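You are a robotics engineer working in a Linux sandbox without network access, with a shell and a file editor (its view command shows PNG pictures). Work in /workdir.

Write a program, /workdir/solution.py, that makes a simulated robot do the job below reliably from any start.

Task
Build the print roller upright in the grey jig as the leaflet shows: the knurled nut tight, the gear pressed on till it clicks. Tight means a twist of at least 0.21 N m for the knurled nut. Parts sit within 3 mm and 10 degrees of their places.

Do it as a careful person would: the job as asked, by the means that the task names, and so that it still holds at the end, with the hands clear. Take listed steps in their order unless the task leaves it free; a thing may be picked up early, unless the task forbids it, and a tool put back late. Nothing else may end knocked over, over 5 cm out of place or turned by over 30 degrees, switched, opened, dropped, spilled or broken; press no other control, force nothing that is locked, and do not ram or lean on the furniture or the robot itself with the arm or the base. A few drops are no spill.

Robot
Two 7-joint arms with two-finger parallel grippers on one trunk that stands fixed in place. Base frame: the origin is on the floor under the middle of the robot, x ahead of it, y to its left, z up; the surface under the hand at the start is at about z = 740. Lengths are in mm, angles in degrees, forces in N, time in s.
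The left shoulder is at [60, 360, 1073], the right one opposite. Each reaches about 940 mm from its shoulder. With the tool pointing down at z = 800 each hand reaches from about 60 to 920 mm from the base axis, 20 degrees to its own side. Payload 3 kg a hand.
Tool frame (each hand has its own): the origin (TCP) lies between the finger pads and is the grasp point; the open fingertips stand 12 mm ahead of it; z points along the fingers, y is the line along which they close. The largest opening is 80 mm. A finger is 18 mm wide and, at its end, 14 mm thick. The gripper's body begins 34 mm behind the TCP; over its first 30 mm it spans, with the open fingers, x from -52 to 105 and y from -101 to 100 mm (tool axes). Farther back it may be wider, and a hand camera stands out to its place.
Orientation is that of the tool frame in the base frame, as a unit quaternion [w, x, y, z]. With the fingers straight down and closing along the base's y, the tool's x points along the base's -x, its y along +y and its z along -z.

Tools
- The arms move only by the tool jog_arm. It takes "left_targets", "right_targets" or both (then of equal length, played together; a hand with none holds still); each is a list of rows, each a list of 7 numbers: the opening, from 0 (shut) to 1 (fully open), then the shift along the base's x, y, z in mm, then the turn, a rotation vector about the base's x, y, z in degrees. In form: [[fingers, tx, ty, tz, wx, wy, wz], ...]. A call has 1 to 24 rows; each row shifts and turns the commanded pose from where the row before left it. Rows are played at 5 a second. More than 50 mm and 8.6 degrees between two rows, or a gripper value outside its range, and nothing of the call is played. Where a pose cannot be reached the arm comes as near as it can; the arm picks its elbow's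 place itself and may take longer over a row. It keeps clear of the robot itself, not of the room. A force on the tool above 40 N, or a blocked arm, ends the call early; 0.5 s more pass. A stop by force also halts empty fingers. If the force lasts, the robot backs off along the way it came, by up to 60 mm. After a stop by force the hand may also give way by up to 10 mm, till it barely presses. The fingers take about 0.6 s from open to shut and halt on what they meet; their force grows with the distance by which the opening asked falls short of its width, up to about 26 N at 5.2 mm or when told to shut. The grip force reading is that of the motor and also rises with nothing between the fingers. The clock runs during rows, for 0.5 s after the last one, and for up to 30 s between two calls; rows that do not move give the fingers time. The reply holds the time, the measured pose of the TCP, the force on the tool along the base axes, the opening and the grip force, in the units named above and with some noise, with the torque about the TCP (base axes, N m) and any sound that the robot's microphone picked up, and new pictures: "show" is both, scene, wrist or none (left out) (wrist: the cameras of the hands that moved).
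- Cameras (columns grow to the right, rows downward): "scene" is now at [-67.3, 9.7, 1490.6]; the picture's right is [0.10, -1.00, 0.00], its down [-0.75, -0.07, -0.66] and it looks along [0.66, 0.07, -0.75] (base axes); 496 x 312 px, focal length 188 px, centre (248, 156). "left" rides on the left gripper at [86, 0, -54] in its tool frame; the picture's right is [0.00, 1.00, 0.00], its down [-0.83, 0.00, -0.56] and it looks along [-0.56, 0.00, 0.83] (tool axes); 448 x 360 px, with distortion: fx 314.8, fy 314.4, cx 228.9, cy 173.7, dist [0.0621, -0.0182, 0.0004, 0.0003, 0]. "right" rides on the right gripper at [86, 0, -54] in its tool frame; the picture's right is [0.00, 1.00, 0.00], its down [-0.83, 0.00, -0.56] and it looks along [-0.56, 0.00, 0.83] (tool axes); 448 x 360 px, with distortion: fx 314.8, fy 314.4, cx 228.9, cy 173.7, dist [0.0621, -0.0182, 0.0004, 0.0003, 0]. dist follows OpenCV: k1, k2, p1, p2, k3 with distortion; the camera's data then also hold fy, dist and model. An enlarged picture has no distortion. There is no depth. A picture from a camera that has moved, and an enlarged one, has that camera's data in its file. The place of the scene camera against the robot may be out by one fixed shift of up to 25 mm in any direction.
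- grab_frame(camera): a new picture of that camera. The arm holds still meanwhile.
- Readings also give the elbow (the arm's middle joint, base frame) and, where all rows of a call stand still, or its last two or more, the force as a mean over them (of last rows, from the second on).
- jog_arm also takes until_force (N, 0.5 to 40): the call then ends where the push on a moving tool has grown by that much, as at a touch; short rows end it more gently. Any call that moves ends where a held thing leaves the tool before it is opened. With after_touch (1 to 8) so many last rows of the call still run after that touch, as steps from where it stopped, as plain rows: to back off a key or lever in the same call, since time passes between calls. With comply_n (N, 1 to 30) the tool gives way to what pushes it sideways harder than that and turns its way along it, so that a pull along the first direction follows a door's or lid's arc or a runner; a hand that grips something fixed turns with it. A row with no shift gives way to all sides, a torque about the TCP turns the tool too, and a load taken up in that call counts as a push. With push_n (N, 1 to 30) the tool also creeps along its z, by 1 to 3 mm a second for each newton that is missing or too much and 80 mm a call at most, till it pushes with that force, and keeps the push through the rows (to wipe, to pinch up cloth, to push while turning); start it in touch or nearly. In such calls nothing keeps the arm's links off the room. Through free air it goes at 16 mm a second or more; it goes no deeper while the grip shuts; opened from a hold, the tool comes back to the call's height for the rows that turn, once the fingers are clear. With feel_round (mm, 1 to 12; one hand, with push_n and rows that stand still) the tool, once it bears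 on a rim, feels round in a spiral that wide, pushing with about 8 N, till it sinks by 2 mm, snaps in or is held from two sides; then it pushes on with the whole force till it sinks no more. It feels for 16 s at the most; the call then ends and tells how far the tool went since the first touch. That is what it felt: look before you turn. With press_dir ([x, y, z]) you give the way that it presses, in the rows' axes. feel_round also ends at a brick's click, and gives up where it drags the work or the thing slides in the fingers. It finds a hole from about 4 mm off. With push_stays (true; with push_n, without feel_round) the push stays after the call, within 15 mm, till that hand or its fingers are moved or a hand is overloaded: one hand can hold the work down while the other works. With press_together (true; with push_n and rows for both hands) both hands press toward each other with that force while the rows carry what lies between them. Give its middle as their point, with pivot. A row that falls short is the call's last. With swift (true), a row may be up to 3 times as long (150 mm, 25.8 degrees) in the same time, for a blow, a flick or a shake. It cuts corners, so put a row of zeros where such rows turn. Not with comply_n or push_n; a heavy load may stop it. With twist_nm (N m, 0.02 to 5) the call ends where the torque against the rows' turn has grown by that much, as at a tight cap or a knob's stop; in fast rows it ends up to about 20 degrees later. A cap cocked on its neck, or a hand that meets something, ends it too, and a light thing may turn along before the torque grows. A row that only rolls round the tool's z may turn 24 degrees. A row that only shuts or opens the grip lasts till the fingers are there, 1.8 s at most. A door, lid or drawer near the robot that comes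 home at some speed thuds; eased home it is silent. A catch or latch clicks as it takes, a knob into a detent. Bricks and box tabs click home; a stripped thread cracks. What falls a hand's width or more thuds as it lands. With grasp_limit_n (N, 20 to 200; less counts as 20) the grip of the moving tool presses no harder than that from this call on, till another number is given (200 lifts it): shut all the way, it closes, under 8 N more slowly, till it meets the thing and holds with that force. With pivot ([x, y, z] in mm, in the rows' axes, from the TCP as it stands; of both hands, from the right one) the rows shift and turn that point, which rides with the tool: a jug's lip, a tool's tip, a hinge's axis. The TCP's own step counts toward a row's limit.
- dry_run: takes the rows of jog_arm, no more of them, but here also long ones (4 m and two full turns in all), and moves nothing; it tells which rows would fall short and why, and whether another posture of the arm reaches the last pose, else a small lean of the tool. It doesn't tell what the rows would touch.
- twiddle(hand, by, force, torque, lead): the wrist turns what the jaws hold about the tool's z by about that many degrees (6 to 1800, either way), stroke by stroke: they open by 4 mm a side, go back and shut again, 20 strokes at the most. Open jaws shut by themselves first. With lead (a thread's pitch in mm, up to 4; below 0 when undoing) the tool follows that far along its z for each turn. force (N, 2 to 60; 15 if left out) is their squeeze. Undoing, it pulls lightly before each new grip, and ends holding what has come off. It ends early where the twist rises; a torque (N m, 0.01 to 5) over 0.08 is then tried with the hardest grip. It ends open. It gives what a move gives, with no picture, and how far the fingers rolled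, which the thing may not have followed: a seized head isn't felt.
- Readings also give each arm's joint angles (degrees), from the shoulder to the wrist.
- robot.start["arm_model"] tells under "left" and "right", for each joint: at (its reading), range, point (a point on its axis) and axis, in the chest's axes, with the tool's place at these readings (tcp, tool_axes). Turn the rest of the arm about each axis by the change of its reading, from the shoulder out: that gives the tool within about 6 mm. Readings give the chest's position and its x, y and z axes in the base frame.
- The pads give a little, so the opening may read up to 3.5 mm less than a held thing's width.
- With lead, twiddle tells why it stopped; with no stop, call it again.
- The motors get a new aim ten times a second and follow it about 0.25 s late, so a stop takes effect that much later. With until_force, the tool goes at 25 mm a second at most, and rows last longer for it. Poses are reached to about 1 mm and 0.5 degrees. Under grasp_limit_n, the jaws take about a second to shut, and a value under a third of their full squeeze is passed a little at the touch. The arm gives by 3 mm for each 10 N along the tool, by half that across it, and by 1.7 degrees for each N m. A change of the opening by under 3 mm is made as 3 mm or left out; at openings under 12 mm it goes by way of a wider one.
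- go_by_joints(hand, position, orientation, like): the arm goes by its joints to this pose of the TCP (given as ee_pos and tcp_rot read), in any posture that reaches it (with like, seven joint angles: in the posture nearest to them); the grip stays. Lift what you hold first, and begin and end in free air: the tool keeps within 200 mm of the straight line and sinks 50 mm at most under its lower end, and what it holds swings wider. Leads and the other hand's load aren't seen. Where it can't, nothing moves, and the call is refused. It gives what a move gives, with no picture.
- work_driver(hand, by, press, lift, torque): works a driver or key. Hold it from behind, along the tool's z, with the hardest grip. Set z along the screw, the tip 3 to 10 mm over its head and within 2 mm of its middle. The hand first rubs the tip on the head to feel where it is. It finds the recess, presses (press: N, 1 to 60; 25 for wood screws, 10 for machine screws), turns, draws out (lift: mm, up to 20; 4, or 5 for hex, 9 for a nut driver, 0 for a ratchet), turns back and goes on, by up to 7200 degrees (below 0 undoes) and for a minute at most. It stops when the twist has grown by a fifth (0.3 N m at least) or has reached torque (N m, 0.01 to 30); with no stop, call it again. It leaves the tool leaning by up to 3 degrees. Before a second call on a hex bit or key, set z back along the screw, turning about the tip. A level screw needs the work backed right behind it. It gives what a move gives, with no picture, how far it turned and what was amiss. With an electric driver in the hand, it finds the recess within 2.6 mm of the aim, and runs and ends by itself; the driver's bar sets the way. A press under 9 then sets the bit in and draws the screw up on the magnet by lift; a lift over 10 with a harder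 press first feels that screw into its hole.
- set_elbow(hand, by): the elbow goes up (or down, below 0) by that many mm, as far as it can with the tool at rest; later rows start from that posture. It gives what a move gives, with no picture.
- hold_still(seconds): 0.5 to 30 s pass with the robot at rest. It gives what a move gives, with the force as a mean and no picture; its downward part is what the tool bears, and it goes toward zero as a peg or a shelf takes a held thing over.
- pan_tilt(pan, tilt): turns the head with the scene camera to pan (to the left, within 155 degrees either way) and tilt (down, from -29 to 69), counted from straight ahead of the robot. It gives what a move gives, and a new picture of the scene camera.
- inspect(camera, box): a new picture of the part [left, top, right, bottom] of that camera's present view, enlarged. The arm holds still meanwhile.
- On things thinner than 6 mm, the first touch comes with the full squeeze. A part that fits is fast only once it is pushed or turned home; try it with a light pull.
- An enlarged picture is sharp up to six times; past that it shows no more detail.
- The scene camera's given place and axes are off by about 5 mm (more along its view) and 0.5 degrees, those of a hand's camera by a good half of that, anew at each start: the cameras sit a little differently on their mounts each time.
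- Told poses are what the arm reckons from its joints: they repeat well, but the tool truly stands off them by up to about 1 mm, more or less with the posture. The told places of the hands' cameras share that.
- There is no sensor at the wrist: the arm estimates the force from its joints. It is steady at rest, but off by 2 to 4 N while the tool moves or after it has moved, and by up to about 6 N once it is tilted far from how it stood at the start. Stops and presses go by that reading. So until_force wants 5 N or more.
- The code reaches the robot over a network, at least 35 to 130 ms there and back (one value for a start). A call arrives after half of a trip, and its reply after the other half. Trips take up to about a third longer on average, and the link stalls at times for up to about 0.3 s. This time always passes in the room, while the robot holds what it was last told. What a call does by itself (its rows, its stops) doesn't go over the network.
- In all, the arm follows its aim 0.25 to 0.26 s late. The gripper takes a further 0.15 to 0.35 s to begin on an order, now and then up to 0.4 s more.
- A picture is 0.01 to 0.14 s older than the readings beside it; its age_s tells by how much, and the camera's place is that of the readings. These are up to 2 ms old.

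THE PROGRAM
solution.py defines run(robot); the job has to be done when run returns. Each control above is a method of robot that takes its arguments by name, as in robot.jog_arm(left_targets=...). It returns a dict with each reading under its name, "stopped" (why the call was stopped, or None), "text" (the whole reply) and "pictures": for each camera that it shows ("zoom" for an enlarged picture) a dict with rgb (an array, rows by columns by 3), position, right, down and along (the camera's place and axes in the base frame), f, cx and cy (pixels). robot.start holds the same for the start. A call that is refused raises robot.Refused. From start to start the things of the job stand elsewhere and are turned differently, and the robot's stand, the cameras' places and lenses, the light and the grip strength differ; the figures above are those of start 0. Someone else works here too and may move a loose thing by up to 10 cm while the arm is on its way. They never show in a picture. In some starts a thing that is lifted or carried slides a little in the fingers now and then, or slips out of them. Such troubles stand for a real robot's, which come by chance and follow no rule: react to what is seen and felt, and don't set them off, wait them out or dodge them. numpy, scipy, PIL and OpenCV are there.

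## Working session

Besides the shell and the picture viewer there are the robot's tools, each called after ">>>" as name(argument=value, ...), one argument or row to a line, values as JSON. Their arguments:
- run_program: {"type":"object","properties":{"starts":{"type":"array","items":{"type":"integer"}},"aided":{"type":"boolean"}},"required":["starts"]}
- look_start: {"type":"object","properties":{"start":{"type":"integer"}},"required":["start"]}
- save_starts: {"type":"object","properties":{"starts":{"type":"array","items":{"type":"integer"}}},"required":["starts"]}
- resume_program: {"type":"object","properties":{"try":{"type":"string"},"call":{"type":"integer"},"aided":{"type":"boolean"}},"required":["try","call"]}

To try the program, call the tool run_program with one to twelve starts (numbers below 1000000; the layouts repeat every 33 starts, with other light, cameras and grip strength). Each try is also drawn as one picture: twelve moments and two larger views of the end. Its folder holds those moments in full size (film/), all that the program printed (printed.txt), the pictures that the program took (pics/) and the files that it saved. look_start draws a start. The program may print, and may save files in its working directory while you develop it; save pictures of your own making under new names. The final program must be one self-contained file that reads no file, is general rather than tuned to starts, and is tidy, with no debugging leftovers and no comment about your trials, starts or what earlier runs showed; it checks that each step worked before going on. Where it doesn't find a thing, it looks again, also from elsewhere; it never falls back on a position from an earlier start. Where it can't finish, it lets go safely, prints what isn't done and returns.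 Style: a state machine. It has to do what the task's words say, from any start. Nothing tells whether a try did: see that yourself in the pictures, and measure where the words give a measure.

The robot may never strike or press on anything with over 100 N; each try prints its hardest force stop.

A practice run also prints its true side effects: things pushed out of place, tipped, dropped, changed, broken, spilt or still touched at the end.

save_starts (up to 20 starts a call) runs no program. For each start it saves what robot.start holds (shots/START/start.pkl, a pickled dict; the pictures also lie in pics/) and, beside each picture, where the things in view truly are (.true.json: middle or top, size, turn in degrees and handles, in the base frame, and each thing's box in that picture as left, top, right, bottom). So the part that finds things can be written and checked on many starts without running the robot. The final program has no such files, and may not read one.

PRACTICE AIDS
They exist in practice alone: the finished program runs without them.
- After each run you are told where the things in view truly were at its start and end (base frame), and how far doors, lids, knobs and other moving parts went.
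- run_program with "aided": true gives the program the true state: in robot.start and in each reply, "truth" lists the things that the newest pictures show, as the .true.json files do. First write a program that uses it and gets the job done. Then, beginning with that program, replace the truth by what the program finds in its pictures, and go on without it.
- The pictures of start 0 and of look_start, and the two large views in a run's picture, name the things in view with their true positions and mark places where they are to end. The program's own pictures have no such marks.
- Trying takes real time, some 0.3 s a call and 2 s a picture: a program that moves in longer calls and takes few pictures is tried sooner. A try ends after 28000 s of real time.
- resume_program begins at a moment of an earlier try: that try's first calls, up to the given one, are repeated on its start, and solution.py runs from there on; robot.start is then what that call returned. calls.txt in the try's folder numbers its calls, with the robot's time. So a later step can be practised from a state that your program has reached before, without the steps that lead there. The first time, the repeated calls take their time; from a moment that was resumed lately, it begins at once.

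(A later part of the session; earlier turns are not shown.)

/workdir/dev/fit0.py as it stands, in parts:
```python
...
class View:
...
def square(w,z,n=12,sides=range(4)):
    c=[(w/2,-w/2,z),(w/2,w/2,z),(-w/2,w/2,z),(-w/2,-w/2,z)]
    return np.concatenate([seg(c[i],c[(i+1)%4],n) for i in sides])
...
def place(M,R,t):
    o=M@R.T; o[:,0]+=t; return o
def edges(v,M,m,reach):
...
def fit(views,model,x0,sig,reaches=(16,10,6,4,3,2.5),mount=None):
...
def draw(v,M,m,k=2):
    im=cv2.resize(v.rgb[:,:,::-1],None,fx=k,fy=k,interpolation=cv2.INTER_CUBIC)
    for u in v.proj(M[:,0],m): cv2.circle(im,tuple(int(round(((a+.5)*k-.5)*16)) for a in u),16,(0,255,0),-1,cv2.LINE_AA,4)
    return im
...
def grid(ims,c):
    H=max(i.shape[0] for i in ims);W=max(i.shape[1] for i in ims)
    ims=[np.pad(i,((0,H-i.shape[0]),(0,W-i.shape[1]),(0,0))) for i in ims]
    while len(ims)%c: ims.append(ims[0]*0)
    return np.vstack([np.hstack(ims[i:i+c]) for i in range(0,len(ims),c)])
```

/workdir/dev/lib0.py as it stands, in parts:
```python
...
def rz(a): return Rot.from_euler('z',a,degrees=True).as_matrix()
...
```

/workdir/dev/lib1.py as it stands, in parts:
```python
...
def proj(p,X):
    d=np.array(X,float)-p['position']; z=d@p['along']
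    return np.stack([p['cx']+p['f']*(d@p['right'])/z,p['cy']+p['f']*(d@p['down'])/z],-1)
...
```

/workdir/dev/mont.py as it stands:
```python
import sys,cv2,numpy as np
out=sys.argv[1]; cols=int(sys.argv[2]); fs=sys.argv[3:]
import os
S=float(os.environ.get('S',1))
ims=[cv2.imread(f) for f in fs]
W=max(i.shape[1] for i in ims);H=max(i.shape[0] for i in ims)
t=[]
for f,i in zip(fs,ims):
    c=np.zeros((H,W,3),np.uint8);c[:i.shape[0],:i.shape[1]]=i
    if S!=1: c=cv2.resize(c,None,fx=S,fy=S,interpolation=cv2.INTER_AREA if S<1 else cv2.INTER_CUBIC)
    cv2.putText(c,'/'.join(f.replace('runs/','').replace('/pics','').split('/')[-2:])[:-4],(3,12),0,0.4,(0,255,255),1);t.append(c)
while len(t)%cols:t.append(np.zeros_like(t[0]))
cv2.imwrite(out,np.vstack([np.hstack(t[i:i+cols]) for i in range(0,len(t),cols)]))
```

>>> run_program(
  starts=[33,36,40,42,43,45],
  aided=true,
)

```text
start 33: the program ran to its end; ended at 47 s after 42 calls; force stops 0; side effects: none; picture: runs/025_start33/film.png
truly, at the start (base frame, mm): square spindle middle [763.0, 270.0, 769.0], turned 0.0 degrees; bearer disc middle [618.0, 109.0, 744.0], turned -75.0 degrees; red print ring middle [591.0, -108.0, 750.0], turned -66.0 degrees; white spacer middle [698.0, 13.0, 744.0], turned -93.0 degrees; blue print ring middle [400.0, 153.0, 750.0], turned 72.0 degrees; white spacer middle [443.0, 328.0, 744.0], turned -161.0 degrees; red print ring middle [658.0, 202.0, 750.0], turned 61.0 degrees; white spacer middle [871.0, 250.0, 744.0], turned -33.0 degrees; blue print ring middle [878.0, 150.0, 750.0], turned -6.0 degrees; bearer disc middle [558.0, 208.0, 744.0], turned 97.0 degrees; knurled nut middle [474.0, 44.0, 746.0], turned 86.0 degrees; black drive gear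 middle [532.0, 51.0, 745.0], turned -94.0 degrees; leaflet middle [727.0, 413.0, 873.0], turned 1.0 degrees
truly, at the end (base frame, mm): square spindle middle [763.0, 270.0, 769.0], turned 0.0 degrees; bearer disc middle [618.0, 109.0, 744.0], turned -75.0 degrees; red print ring middle [591.0, -108.0, 750.0], turned -66.0 degrees; white spacer middle [698.0, 13.0, 744.0], turned -93.0 degrees; blue print ring middle [400.0, 153.0, 750.0], turned 72.0 degrees; white spacer middle [443.0, 328.0, 744.0], turned -161.0 degrees; red print ring middle [658.0, 202.0, 750.0], turned 61.0 degrees; white spacer middle [871.0, 250.0, 744.0], turned -33.0 degrees; blue print ring middle [878.0, 150.0, 750.0], turned -6.0 degrees; bearer disc middle [558.0, 208.0, 744.0], turned 97.0 degrees; knurled nut middle [474.0, 44.0, 746.0], turned 86.0 degrees; black drive gear middle [532.0, 51.0, 745.0], turned -94.0 degrees; leaflet middle [727.0, 413.0, 873.0], turned 1.0 degrees; yellow delivery plate middle [987.0, 175.0, 758.0], turned 0.0 degrees; feed table middle [987.0, 83.0, 757.0], turned 0.0 degrees; tall white bearing middle [1087.0, 106.0, 759.0], turned -1.0 degrees
grip 21.5
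('move [792.1 167.3 846.4]', 'left') None ['left hand out of reach, approached as far as the arm can: row 6 (row 6: the arm is stretched; short by 10.0 mm and 4.0 degrees)']
    rot err [-2.1   0.82 -3.35]

start 36: the program ran to its end; ended at 47 s after 42 calls; force stops 0; side effects: none; picture: runs/025_start36/film.png
truly, at the start (base frame, mm): square spindle middle [713.0, 270.0, 769.0], turned 0.0 degrees; bearer disc middle [439.0, 68.0, 744.0], turned -96.0 degrees; red print ring middle [437.0, -15.0, 750.0], turned 177.0 degrees; white spacer middle [632.0, 206.0, 744.0], turned 13.0 degrees; blue print ring middle [349.0, -120.0, 750.0], turned 152.0 degrees; white spacer middle [507.0, 116.0, 744.0], turned 169.0 degrees; red print ring middle [797.0, 62.0, 750.0], turned 168.0 degrees; white spacer middle [554.0, 273.0, 744.0], turned -121.0 degrees; blue print ring middle [812.0, 204.0, 750.0], turned -20.0 degrees; bearer disc middle [635.0, 121.0, 744.0], turned 117.0 degrees; knurled nut middle [554.0, 32.0, 746.0], turned 133.0 degrees; black drive gear middle [402.0, 184.0, 745.0], turned -81.0 degrees; leaflet middle [769.0, 421.0, 873.0], turned -1.0 degrees
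truly, at the end (base frame, mm): square spindle middle [713.0, 270.0, 769.0], turned 0.0 degrees; bearer disc middle [439.0, 68.0, 744.0], turned -96.0 degrees; red print ring middle [437.0, -15.0, 750.0], turned 177.0 degrees; white spacer middle [632.0, 206.0, 744.0], turned 13.0 degrees; blue print ring middle [349.0, -120.0, 750.0], turned 152.0 degrees; white spacer middle [507.0, 116.0, 744.0], turned 169.0 degrees; red print ring middle [797.0, 62.0, 750.0], turned 168.0 degrees; white spacer middle [554.0, 273.0, 744.0], turned -121.0 degrees; blue print ring middle [812.0, 204.0, 750.0], turned -20.0 degrees; bearer disc middle [635.0, 121.0, 744.0], turned 117.0 degrees; knurled nut middle [554.0, 32.0, 746.0], turned 133.0 degrees; black drive gear middle [402.0, 184.0, 745.0], turned -81.0 degrees; leaflet middle [769.0, 421.0, 873.0], turned -1.0 degrees; yellow delivery plate middle [937.0, 175.0, 758.0], turned 0.0 degrees; feed table middle [937.0, 83.0, 757.0], turned 0.0 degrees; black pressure block middle [1037.0, 172.0, 750.0], turned 1.0 degrees
grip 20.2

start 40: the program ran to its end; ended at 43 s after 42 calls; force stops 0; side effects: none; picture: runs/025_start40/film.png
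truly, at the start (base frame, mm): square spindle middle [713.0, 270.0, 769.0], turned 0.0 degrees; bearer disc middle [745.0, 207.0, 744.0], turned -148.0 degrees; red print ring middle [365.0, 26.0, 750.0], turned -124.0 degrees; white spacer middle [450.0, 58.0, 744.0], turned -98.0 degrees; blue print ring middle [506.0, 214.0, 750.0], turned -171.0 degrees; white spacer middle [626.0, -75.0, 744.0], turned -108.0 degrees; red print ring middle [831.0, 197.0, 750.0], turned -84.0 degrees; white spacer middle [784.0, 1.0, 744.0], turned -18.0 degrees; blue print ring middle [595.0, 148.0, 750.0], turned -128.0 degrees; bearer disc middle [610.0, 65.0, 744.0], turned 87.0 degrees; knurled nut middle [593.0, 222.0, 746.0], turned -26.0 degrees; black drive gear middle [389.0, 319.0, 745.0], turned -52.0 degrees; leaflet middle [697.0, 419.0, 873.0], turned -2.0 degrees
truly, at the end (base frame, mm): square spindle middle [713.0, 270.0, 769.0], turned 0.0 degrees; bearer disc middle [745.0, 207.0, 744.0], turned -148.0 degrees; red print ring middle [365.0, 26.0, 750.0], turned -124.0 degrees; white spacer middle [450.0, 58.0, 744.0], turned -98.0 degrees; blue print ring middle [506.0, 214.0, 750.0], turned -171.0 degrees; white spacer middle [626.0, -75.0, 744.0], turned -108.0 degrees; red print ring middle [831.0, 197.0, 750.0], turned -84.0 degrees; white spacer middle [784.0, 1.0, 744.0], turned -18.0 degrees; blue print ring middle [595.0, 148.0, 750.0], turned -128.0 degrees; bearer disc middle [610.0, 65.0, 744.0], turned 87.0 degrees; knurled nut middle [593.0, 222.0, 746.0], turned -26.0 degrees; black drive gear middle [389.0, 319.0, 745.0], turned -52.0 degrees; leaflet middle [697.0, 419.0, 873.0], turned -2.0 degrees; yellow delivery plate middle [937.0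, 175.0, 758.0], turned 0.0 degrees; feed table middle [937.0, 83.0, 757.0], turned 0.0 degrees; black pressure block middle [1037.0, 172.0, 750.0], turned 1.0 degrees
grip 23.2

start 42: the program ran to its end; ended at 48 s after 42 calls; force stops 0; side effects: none; picture: runs/025_start42/film.png
truly, at the start (base frame, mm): square spindle middle [713.0, 320.0, 769.0], turned 0.0 degrees; bearer disc middle [528.0, -8.0, 744.0], turned 132.0 degrees; red print ring middle [289.0, 154.0, 750.0], turned 114.0 degrees; white spacer middle [538.0, 246.0, 744.0], turned 54.0 degrees; blue print ring middle [628.0, 33.0, 750.0], turned -66.0 degrees; white spacer middle [817.0, 290.0, 744.0], turned 73.0 degrees; red print ring middle [565.0, 168.0, 750.0], turned 136.0 degrees; blue print ring middle [721.0, 71.0, 750.0], turned 91.0 degrees; bearer disc middle [418.0, 159.0, 744.0], turned -96.0 degrees; knurled nut middle [467.0, 403.0, 746.0], turned -60.0 degrees; black drive gear middle [434.0, 273.0, 745.0], turned 139.0 degrees; leaflet middle [776.0, 463.0, 873.0], turned 1.0 degrees
truly, at the end (base frame, mm): square spindle middle [713.0, 320.0, 769.0], turned 0.0 degrees; bearer disc middle [528.0, -8.0, 744.0], turned 132.0 degrees; red print ring middle [289.0, 154.0, 750.0], turned 114.0 degrees; white spacer middle [538.0, 246.0, 744.0], turned 54.0 degrees; blue print ring middle [628.0, 33.0, 750.0], turned -66.0 degrees; white spacer middle [817.0, 290.0, 744.0], turned 73.0 degrees; red print ring middle [565.0, 168.0, 750.0], turned 136.0 degrees; white spacer middle [818.0, 153.0, 744.0], turned -19.0 degrees; blue print ring middle [721.0, 71.0, 750.0], turned 91.0 degrees; bearer disc middle [418.0, 159.0, 744.0], turned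 -96.0 degrees; knurled nut middle [467.0, 403.0, 746.0], turned -60.0 degrees; black drive gear middle [434.0, 273.0, 745.0], turned 139.0 degrees; leaflet middle [776.0, 463.0, 873.0], turned 1.0 degrees; yellow delivery plate middle [937.0, 225.0, 758.0], turned 0.0 degrees; feed table middle [937.0, 133.0, 757.0], turned 0.0 degrees; black pressure block middle [1037.0, 222.0, 750.0], turned 1.0 degrees
grip 21.8

start 43: the program ran to its end; ended at 47 s after 42 calls; force stops 0; side effects: none; picture: runs/025_start43/film.png
truly, at the start (base frame, mm): square spindle middle [713.0, 320.0, 769.0], turned 0.0 degrees; bearer disc middle [451.0, 214.0, 744.0], turned 45.0 degrees; red print ring middle [376.0, -52.0, 750.0], turned 141.0 degrees; white spacer middle [623.0, 154.0, 744.0], turned 91.0 degrees; blue print ring middle [307.0, 172.0, 750.0], turned 107.0 degrees; white spacer middle [799.0, 119.0, 744.0], turned 178.0 degrees; red print ring middle [789.0, 1.0, 750.0], turned 7.0 degrees; white spacer middle [623.0, 233.0, 744.0], turned 161.0 degrees; blue print ring middle [604.0, 42.0, 750.0], turned 75.0 degrees; bearer disc middle [545.0, 288.0, 744.0], turned 78.0 degrees; knurled nut middle [527.0, 196.0, 746.0], turned -49.0 degrees; black drive gear middle [398.0, 311.0, 745.0], turned -133.0 degrees; leaflet middle [750.0, 473.0, 873.0], turned -1.0 degrees
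truly, at the end (base frame, mm): square spindle middle [713.0, 320.0, 769.0], turned 0.0 degrees; bearer disc middle [451.0, 214.0, 744.0], turned 45.0 degrees; red print ring middle [376.0, -52.0, 750.0], turned 141.0 degrees; white spacer middle [623.0, 154.0, 744.0], turned 91.0 degrees; blue print ring middle [307.0, 172.0, 750.0], turned 107.0 degrees; white spacer middle [799.0, 119.0, 744.0], turned 178.0 degrees; red print ring middle [789.0, 1.0, 750.0], turned 7.0 degrees; white spacer middle [623.0, 233.0, 744.0], turned 161.0 degrees; blue print ring middle [604.0, 42.0, 750.0], turned 75.0 degrees; bearer disc middle [545.0, 288.0, 744.0], turned 78.0 degrees; knurled nut middle [527.0, 196.0, 746.0], turned -49.0 degrees; black drive gear middle [398.0, 311.0, 745.0], turned -133.0 degrees; leaflet middle [750.0, 473.0, 873.0], turned -1.0 degrees; yellow delivery plate middle [937.0, 225.0, 758.0], turned 0.0 degrees; feed table middle [937.0, 133.0, 757.0], turned 0.0 degrees; black pressure block middle [1037.0, 222.0, 750.0], turned 1.0 degrees
grip 30.9

start 45: the program ran to its end; ended at 44 s after 42 calls; force stops 0; side effects: none; picture: runs/025_start45/film.png
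truly, at the start (base frame, mm): square spindle middle [763.0, 270.0, 769.0], turned 0.0 degrees; bearer disc middle [649.0, 128.0, 744.0], turned 57.0 degrees; red print ring middle [584.0, 272.0, 750.0], turned 169.0 degrees; white spacer middle [463.0, 53.0, 744.0], turned -32.0 degrees; blue print ring middle [424.0, -49.0, 750.0], turned 174.0 degrees; white spacer middle [562.0, 177.0, 744.0], turned -121.0 degrees; red print ring middle [861.0, 194.0, 750.0], turned 168.0 degrees; white spacer middle [815.0, -54.0, 744.0], turned 90.0 degrees; blue print ring middle [822.0, 28.0, 750.0], turned 152.0 degrees; bearer disc middle [404.0, 192.0, 744.0], turned -27.0 degrees; knurled nut middle [716.0, 10.0, 746.0], turned -126.0 degrees; black drive gear middle [391.0, 76.0, 745.0], turned 174.0 degrees; leaflet middle [853.0, 411.0, 873.0], turned 3.0 degrees
truly, at the end (base frame, mm): square spindle middle [763.0, 270.0, 769.0], turned 0.0 degrees; bearer disc middle [649.0, 128.0, 744.0], turned 57.0 degrees; red print ring middle [584.0, 272.0, 750.0], turned 169.0 degrees; white spacer middle [463.0, 53.0, 744.0], turned -32.0 degrees; blue print ring middle [424.0, -49.0, 750.0], turned 174.0 degrees; white spacer middle [562.0, 177.0, 744.0], turned -121.0 degrees; red print ring middle [861.0, 194.0, 750.0], turned 168.0 degrees; white spacer middle [815.0, -54.0, 744.0], turned 90.0 degrees; blue print ring middle [822.0, 28.0, 750.0], turned 152.0 degrees; bearer disc middle [404.0, 192.0, 744.0], turned -27.0 degrees; knurled nut middle [716.0, 10.0, 746.0], turned -126.0 degrees; black drive gear middle [391.0, 76.0, 745.0], turned 174.0 degrees; leaflet middle [853.0, 411.0, 873.0], turned 3.0 degrees; yellow delivery plate middle [987.0, 175.0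, 758.0], turned 0.0 degrees; feed table middle [987.0, 83.0, 757.0], turned 0.0 degrees; tall white bearing middle [1087.0, 106.0, 759.0], turned -1.0 degrees
grip 30.2
('move [792.1 167.3 846.4]', 'left') None ['left hand out of reach, approached as far as the arm can: row 6 (row 6: the arm is stretched; short by 10.0 mm and 4.0 degrees)']
    rot err [-2.26  0.9  -3.29]
```

```bash
cd /workdir && python dev/mont.py dev/a.png 4 runs/025_start33/{fl,fr,gl,c}.png runs/025_start43/{fl,fr,gr,c}.png runs/025_start45/{rfl,rfr,j3,j5}.png
```

```text
(no output)
```

View /workdir/dev/a.png

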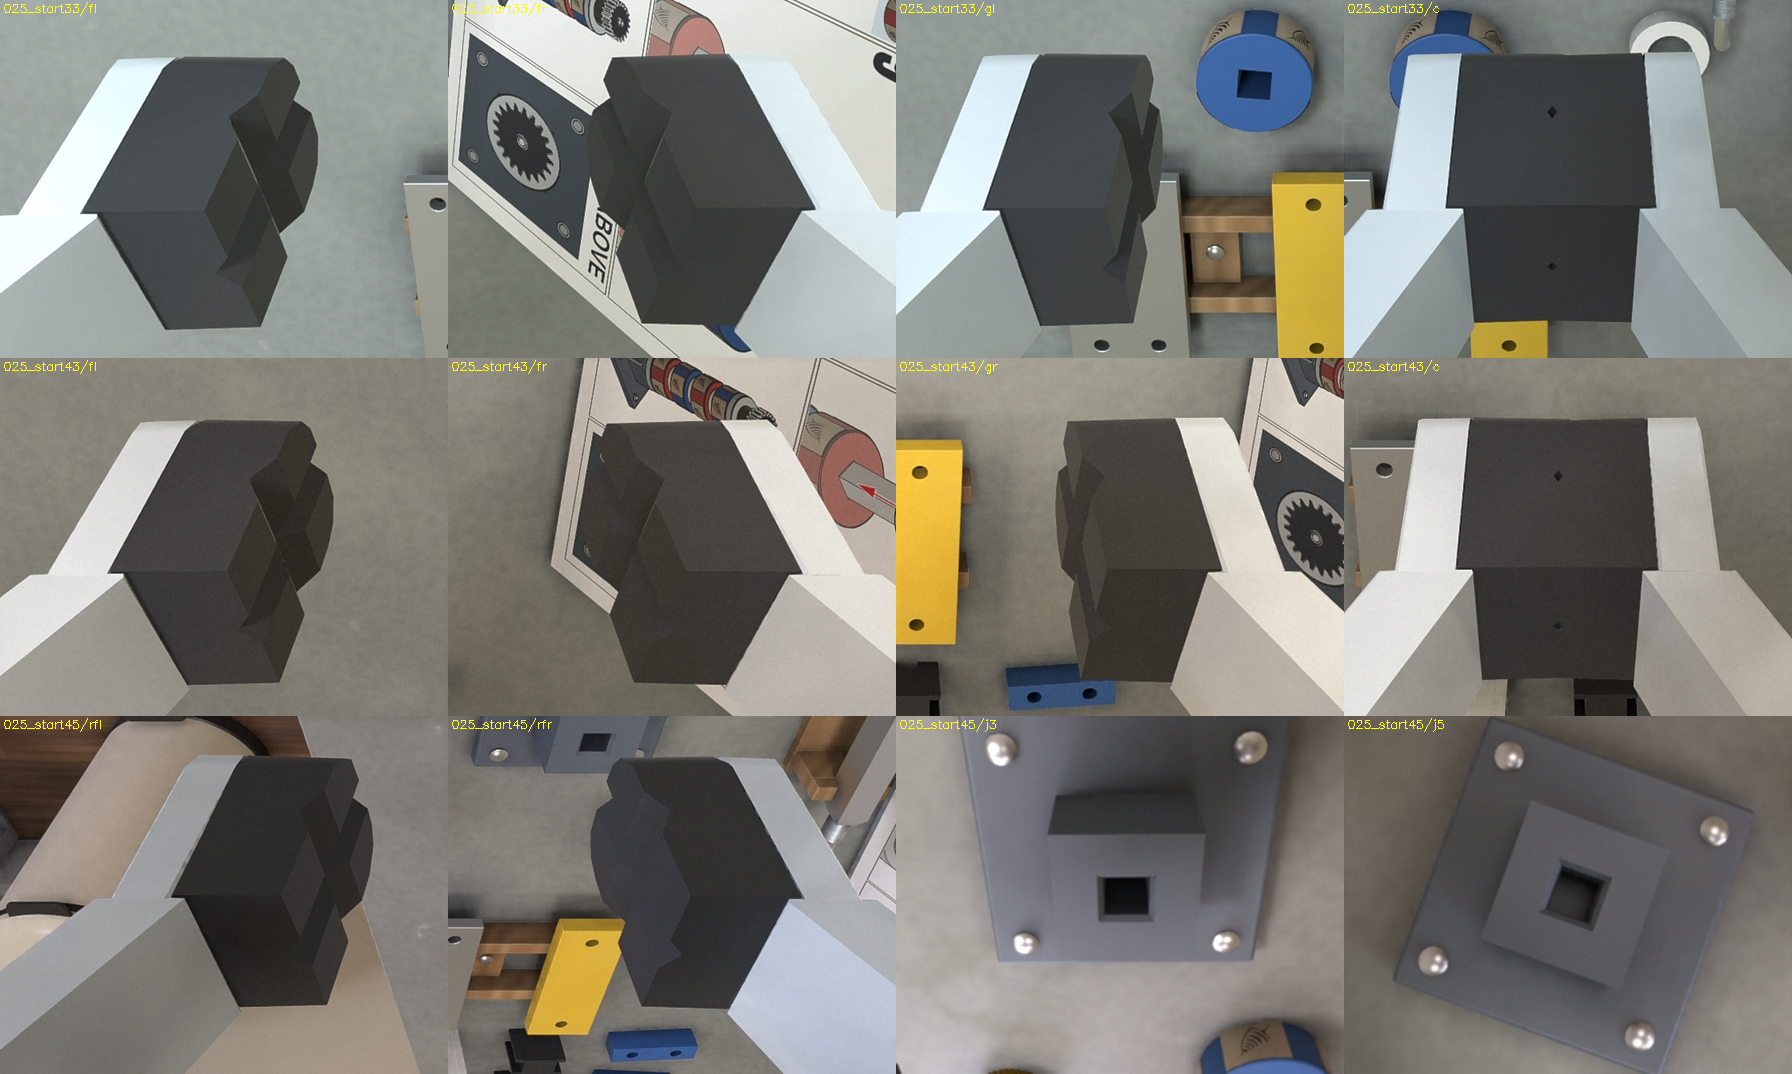

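```bash
cd /workdir/dev && cat > cal1.py <<'EOF'
from fit0 import *
from lib0 import rz
import sys
def load(run):
    idx,T=pickle.load(open(f'../runs/{run}/idx.pkl','rb'))
    for k,d in idx.items(): d['rgb']=cv2.imread(f'../runs/{run}/{k}.png')[:,:,::-1].copy()
    return idx,T
def LV(p):
    v=View(p); v.img=cv2.GaussianBlur(p['rgb'].astype(np.float32)/110,(0,0),0.8); return v
if __name__=='__main__':
  out={}
  for s in (33,36,40,42,43,45):
    idx,T=load(f'025_start{s}'); S=np.array([k[1] for k in T if 'spindle' in k[0]][-1]); J=S+[2,-135,1]
    V=[LV(idx[f'j{i}']) for i in range(8)]
    def jig(d,v):
        c=v.pos[:2]-J[:2]; N=[(1,0),(0,1),(-1,0),(0,-1)]
        far=[i for i,n in enumerate(N) if c@n<30]; near=[i for i,n in enumerate(N) if c@n>90]
        M=[square(d['pw'],d['pz'],16,far),square(d['bw'],770),square(d['sw'],770,8)]
        return place(np.concatenate(M),rz(d['yaw']),[d['x'],d['y'],0])
    x0=dict(x=J[0],y=J[1],yaw=0,pw=90,pz=745,bw=40,sw=15)
    d,m=fit(V,jig,x0,dict(pw=.5,bw=.5,sw=.3,pz=1),reaches=(24,16,10,6,4,3,2.5))
    p,R=idx['fl']['tcp']; told=R.T@(np.array(idx['fl']['position'])-p); A=View(idx['fl']).A@R
    nom=np.array([[0,1,0],[-.8282,0,-.5604],[-.5604,0,.8282]])
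    print(s,{k:round(float(v),2) for k,v in d.items()},m.round(2),'told',told.round(2),'true',(told+A.T@m[:3]).round(2),'toldrot',Rot.from_matrix(nom@A.T).as_rotvec(degrees=True).round(2)); out[s]=m
    if s==45: cv2.imwrite('a.png',grid([draw(v,jig(d,v),m,1.1) for v in V],4))
  pickle.dump(out,open('mounts.pkl','wb'))
EOF
python cal1.py
```

```text
med res 0.246 inl 0.8
33 {'x': 763.88, 'y': 136.41, 'yaw': 0.16, 'pw': 89.66, 'pz': 745.46, 'bw': 40.17, 'sw': 12.57} [0.76 2.15 3.31 0.16 0.14 0.02] told [ 87.     1.26 -52.39] true [ 83.36   2.02 -50.88] toldrot [-0.2   0.1  -0.01]
med res 0.297 inl 0.78
36 {'x': 714.5, 'y': 136.12, 'yaw': -0.47, 'pw': 87.52, 'pz': 747.4, 'bw': 40.31, 'sw': 12.59} [-0.41 -4.41 -0.71  0.02 -0.22  0.4 ] told [ 86.54   1.22 -53.2 ] true [ 90.58   0.81 -51.31] toldrot [-0.11 -0.09  0.01]
med res 0.338 inl 0.7
40 {'x': 714.75, 'y': 133.59, 'yaw': -1.15, 'pw': 87.93, 'pz': 745.59, 'bw': 39.86, 'sw': 12.39} [-0.53 -3.73  2.34  0.13  0.17  1.19] told [ 85.31  -1.67 -53.04] true [ 87.08  -2.2  -49.01] toldrot [-0.11  0.04  0.06]
med res 0.302 inl 0.74
42 {'x': 715.87, 'y': 187.26, 'yaw': -0.04, 'pw': 89.9, 'pz': 744.59, 'bw': 40.14, 'sw': 12.48} [-1.73  1.67 -1.45  0.39  0.08  0.25] told [ 85.37   1.77 -52.78] true [ 8.482e+01  4.000e-02 -5.492e+01] toldrot [-0.18  0.07  0.09]
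med res 0.255 inl 0.78
43 {'x': 714.86, 'y': 185.84, 'yaw': 0.0, 'pw': 89.31, 'pz': 746.25, 'bw': 40.22, 'sw': 12.52} [ 0.47 -0.22  1.41 -0.2   0.    0.02] told [ 86.89   1.13 -52.73] true [ 86.28   1.6  -51.45] toldrot [-0.24 -0.05 -0.12]
med res 0.297 inl 0.74
45 {'x': 766.51, 'y': 136.01, 'yaw': -0.09, 'pw': 89.54, 'pz': 745.48, 'bw': 40.14, 'sw': 12.43} [-1.7   0.24  2.13  0.11 -0.    0.28] told [ 84.61   1.04 -53.32] true [ 83.21  -0.66 -51.69] toldrot [-0.07  0.   -0.11]
```

View /workdir/dev/a.png

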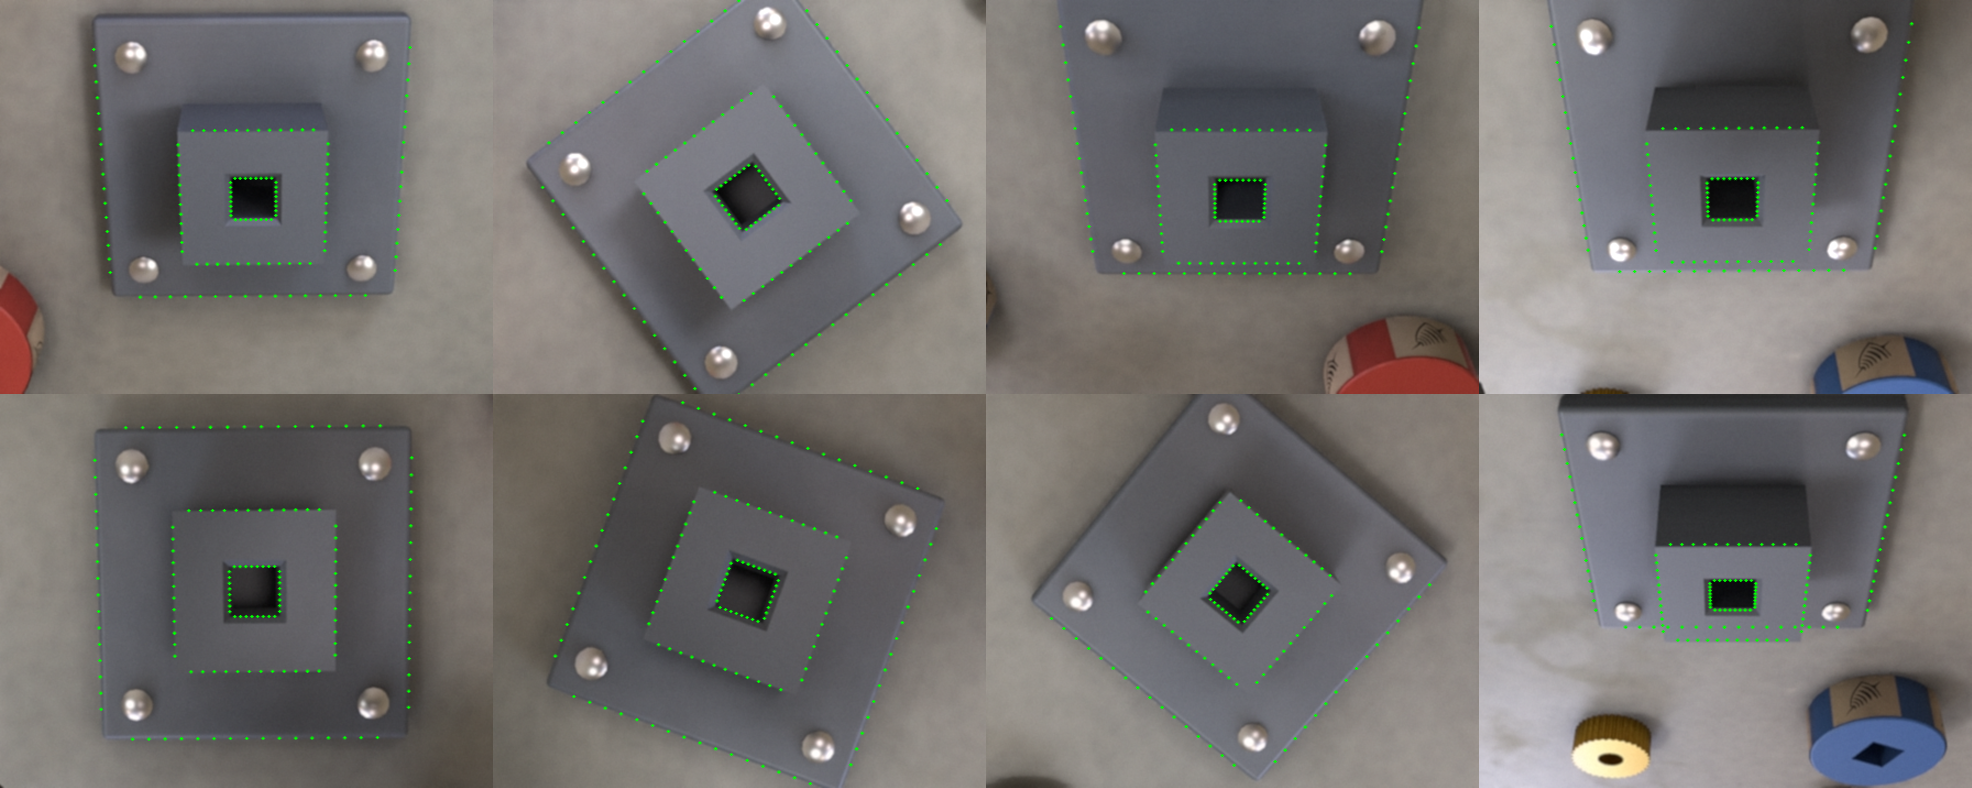

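```bash
cd /workdir/dev && cat > cal2.py <<'EOF'
from cal1 import *
S6=(33,36,40,42,43,45); M=pickle.load(open('mounts.pkl','rb'))
D={}
def finger(g,w,sides):
    hx,zt,zb,ya0,ya1,yb0,yb1=g; out=[]
    for s in sides:
        out+=[seg((hx,s*(w/2+ya0),zb),(hx,s*(w/2+ya1),zt),14),seg((hx,s*(w/2+yb0),zb),(-hx,s*(w/2+yb1),zb),14),
              seg((hx,s*(w/2+1),zt),(hx,s*(w/2+8),zt),8),seg((-hx,s*(w/2+1),zb),(-hx,s*(w/2+8),zb),8),seg((hx,s*(w/2+1),zb),(hx,s*(w/2+8),zb),8)]
    return np.concatenate(out)
g=np.array([9,11,-6,9.2,9.0,8,8.])
FN=dict(fl=(0,[-1]),fr=(0,[1]),gl=(1,[-1]),gr=(1,[1]),c=(2,[-1,1]))
def jig(j,k,v):
    return place(np.concatenate([square(k[0],770),square(k[1],k[2],8)]),rz(j[2]),[j[0],j[1],0])
k=np.array([40,12.5,768.7])
P={}
for s in S6:
    idx,T=load(f'025_start{s}'); S=np.array([k_[1] for k_ in T if 'spindle' in k_[0]][-1]); J=S+[2,-135,1]
    V=[LV(idx[f'j{i}']) for i in range(8)]
    d,m=fit(V,lambda d,v:jig([d['x'],d['y'],d['yaw']],k,v),dict(x=J[0],y=J[1],yaw=0),dict(yaw=.1),reaches=(20,16,10,6,4,3,2.5))
    FV={n:LV(idx[n]) for n in FN}
    for n in FN: FV[n].tcp=idx[n]['tcp']; FV[n].n=n
    d2,m2=fit(list(FV.values()),lambda d,v:place(finger(g,[80,d['w1'],d['w2']][FN[v.n][0]],FN[v.n][1]),v.tcp[1],v.tcp[0]),dict(w1=40,w2=0),dict(w1=.3,w2=.3),reaches=(60,40,25,16,10,6,4))
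    print(s,[round(float(a),2) for a in d.values()],m.round(2),m2.round(2),[round(float(a),2) for a in d2.values()])
    D[s]=(V,FV,[edges(v,jig(list(d.values()),k,v),m,2.5) for v in V]); P[s]=np.r_[m2,list(d.values()),list(d2.values())]
x=np.r_[g,k,np.concatenate([P[s] for s in S6])]
def fm(x,i,v): p=x[10+11*i:21+11*i]; return place(finger(x[:7],[80,p[9],p[10]][FN[v.n][0]],FN[v.n][1]),v.tcp[1],v.tcp[0])
for re in (10,6,4,3):
    E=[[edges(v,fm(x,i,v),x[10+11*i:16+11*i],re) for v in D[s][1].values()] for i,s in enumerate(S6)]
    def res(x):
        r=[]
        for i,s in enumerate(S6):
            p=x[10+11*i:21+11*i]; V,FV,EJ=D[s]
            r+=[0.3*((v.proj(jig(p[6:9],x[7:10],v)[:,0],p[:6])-e)*n).sum(1)*w for v,(e,n,w) in zip(V,EJ)]
            r+=[((v.proj(fm(x,i,v)[:,0],p[:6])-e)*n).sum(1)*w for v,(e,n,w) in zip(FV.values(),E[i])]
            r.append(p[:6]/[3,3,3,.3,.3,.3]); r.append(np.repeat(p[8:9],30)*5)
        return np.concatenate(r)
    x=least_squares(res,x,loss='soft_l1',f_scale=re/6,max_nfev=12).x
print(x[:10].round(2))
for i,s in enumerate(S6): print(s,x[10+11*i:21+11*i].round(2))
cv2.imwrite('a.png',grid([draw(v,fm(x,i,v),x[10+11*i:16+11*i],1) for i in(0,3) for v in D[S6[i]][1].values()],5))
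EOF
sed -i '1a np.set_printoptions(suppress=True,linewidth=200)' cal2.py; time python cal2.py | grep -v "^med"
```

```text
33 [763.95, 136.4, -0.0] [0.8  2.12 4.08 0.19 0.14 0.21] [-0.67  2.78  2.92 -0.56  0.24  0.13] [40.26, -2.02]
36 [714.5, 136.13, -0.0] [-0.84 -3.81  0.66  0.24 -0.08 -0.03] [-3.35  8.26 -5.98  7.54  0.97 -0.48] [40.52, -1.79]
40 [714.87, 133.58, -0.0] [-1.14 -3.48  1.64  0.19  0.33 -0.02] [ 0.47 -3.16  0.24  0.3   0.28 -0.1 ] [40.2, -2.06]
42 [715.89, 187.21, 0.0] [-1.75  1.48 -0.81  0.37  0.08  0.3 ] [-4.35 17.47 -3.57 10.02  2.07 -0.44] [42.26, 2.11]
43 [714.89, 185.81, 0.01] [ 0.35 -0.26  2.47 -0.19  0.04  0.09] [ 0.09  0.43  0.76 -0.75 -0.23  0.11] [40.38, -2.06]
45 [766.58, 136.01, -0.0] [-1.54  0.33  2.7   0.17 -0.05  0.28] [-2.14 -1.12  0.68 -0.71 -0.29  0.41] [40.12, -2.05]
[  9.03   9.46  -6.99  11.04  11.08   9.82   9.77  41.07  12.83 768.89]
33 [ -1.25   3.4   -1.86   0.48   0.57   0.03 763.84 136.19   0.    38.8   -5.02]
36 [ -2.21  -3.54  -5.5    0.36   0.2   -0.14 714.49 135.98   0.    38.74  -5.04]
40 [  1.44  -4.85  -3.54  -0.13  -0.24   0.05 715.01 133.8   -0.    38.73  -4.98]
42 [ -1.51   1.51  -3.75   0.37   0.03  -0.65 715.92 187.2    0.01  41.55  -0.52]
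43 [ -0.29   1.06  -3.65   0.19   0.15   0.43 714.92 185.75  -0.    38.59  -5.11]
45 [ -3.5   -1.31  -3.64  -0.19   0.37   0.11 766.4  136.02   0.    38.55  -5.19]
real	0m39.273s
user	0m41.684s
sys	0m0.257s
```

View /workdir/dev/a.png

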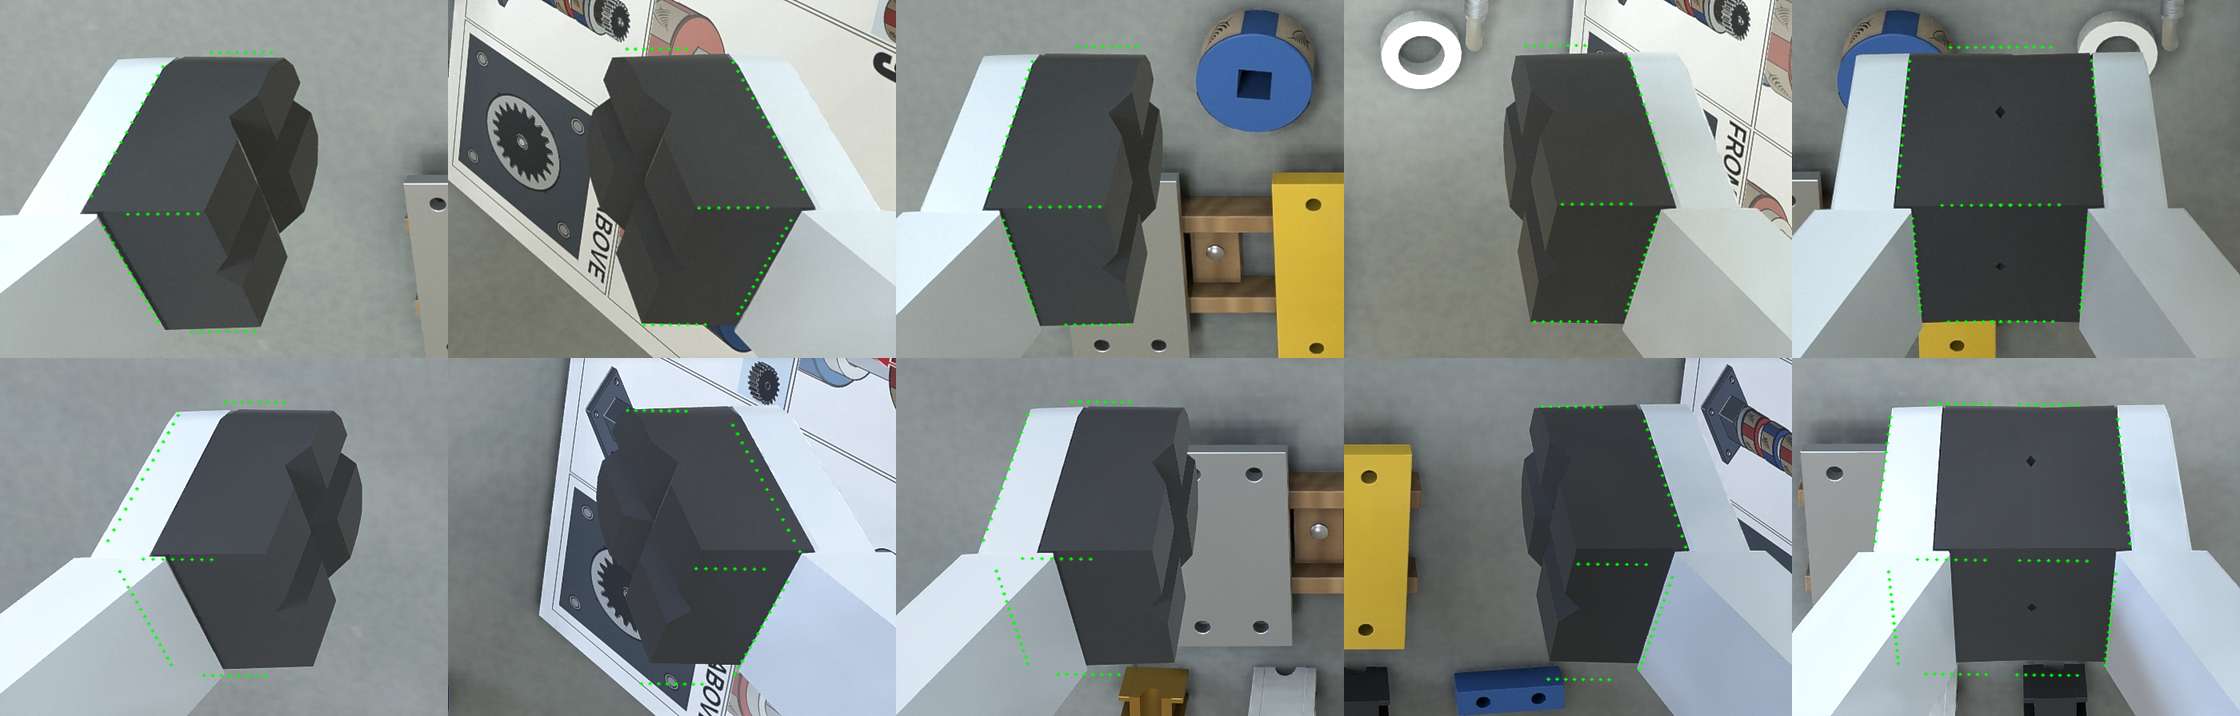

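```bash
cd /workdir/dev && cat > cal3.py <<'EOF'
from cal1 import *
np.set_printoptions(suppress=True,linewidth=200,precision=2)
S6=(33,36,40,42,43,45)
MJ={33:[0.8,2.12,4.08,0.19,0.14,0.21],36:[-0.84,-3.81,0.66,0.24,-0.08,-0.03],40:[-1.14,-3.48,1.64,0.19,0.33,-0.02],42:[-1.75,1.48,-0.81,0.37,0.08,0.3],43:[0.35,-0.26,2.47,-0.19,0.04,0.09],45:[-1.54,0.33,2.7,0.17,-0.05,0.28]}
pts=dict(fl=[(82,212),(170,60),(97,213),(165,329)],fr=[(367,209),(287,57),(354,210),(287,325)],cl=[(103,207),(118,55),(120,208),(130,322)],cr=[(311,207),(302,54),(296,208),(288,322)])
ref,_=load('025_start33')
for s in S6:
    idx,T=load(f'025_start{s}'); out=[]
    for k in range(4):
        obs=[]
        for n,sg,w in(('fl',-1,40),('fr',1,40),('cl',-1,0),('cr',1,0)):
            nm=n if n[0]=='f' else 'c'; u=pts[n][k]
            a=cv2.copyMakeBorder(ref[nm]['rgb'],80,80,80,80,cv2.BORDER_REPLICATE); b=cv2.copyMakeBorder(idx[nm]['rgb'],80,80,80,80,cv2.BORDER_REPLICATE)
            t=a[u[1]+80-14:u[1]+80+15,u[0]+80-14:u[0]+80+15]; r=cv2.matchTemplate(b[u[1]+6:u[1]+155,u[0]+6:u[0]+155],t,cv2.TM_CCOEFF_NORMED)
            _,_,_,l=cv2.minMaxLoc(r); obs.append((LV(idx[nm]),idx[nm]['tcp'],np.array(u)+l-60,sg,w))
        f=lambda X:np.concatenate([v.proj(t[0]+t[1]@[X[0],sg*(X[1]+w),X[2]],np.array(MJ[s]))-u for v,t,u,sg,w in obs])
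        r=least_squares(f,[9,9,0]); out.append(np.r_[r.x,np.abs(r.fun).max()])
    print(s,*out)
EOF
python cal3.py
```

```text
33 [10.53  8.19 -4.41 18.65] [10.26  8.42 10.54 19.06] [10.73  6.93 -4.62 19.79] [-6.38  6.98 -4.51 16.8 ]
36 [10.41  8.02 -4.79  9.95] [10.18  8.22 10.17 11.13] [10.61  6.75 -4.99 10.49] [-3.3   7.92 -3.02 63.31]
40 [ 9.12  8.31 -5.24 23.3 ] [ 8.79  8.51  9.62 17.69] [ 9.51  6.98 -5.55 22.38] [ 1.9   8.27 -4.05 54.68]
42 [ 9.31  7.9  -6.38 48.36] [ 9.68  8.21  9.25 24.33] [ 9.47  6.67 -6.59 47.21] [-4.47  6.65 -5.83 27.5 ]
43 [10.61  8.03 -4.29 12.03] [10.56  8.21 10.07 16.72] [10.7   6.82 -4.43 13.14] [-3.07  6.97 -3.98 31.46]
45 [ 9.    7.89 -5.12 13.83] [ 9.11  8.02  9.11 17.44] [ 9.25  6.61 -5.36 14.83] [-4.71  6.53 -5.87 31.34]
```

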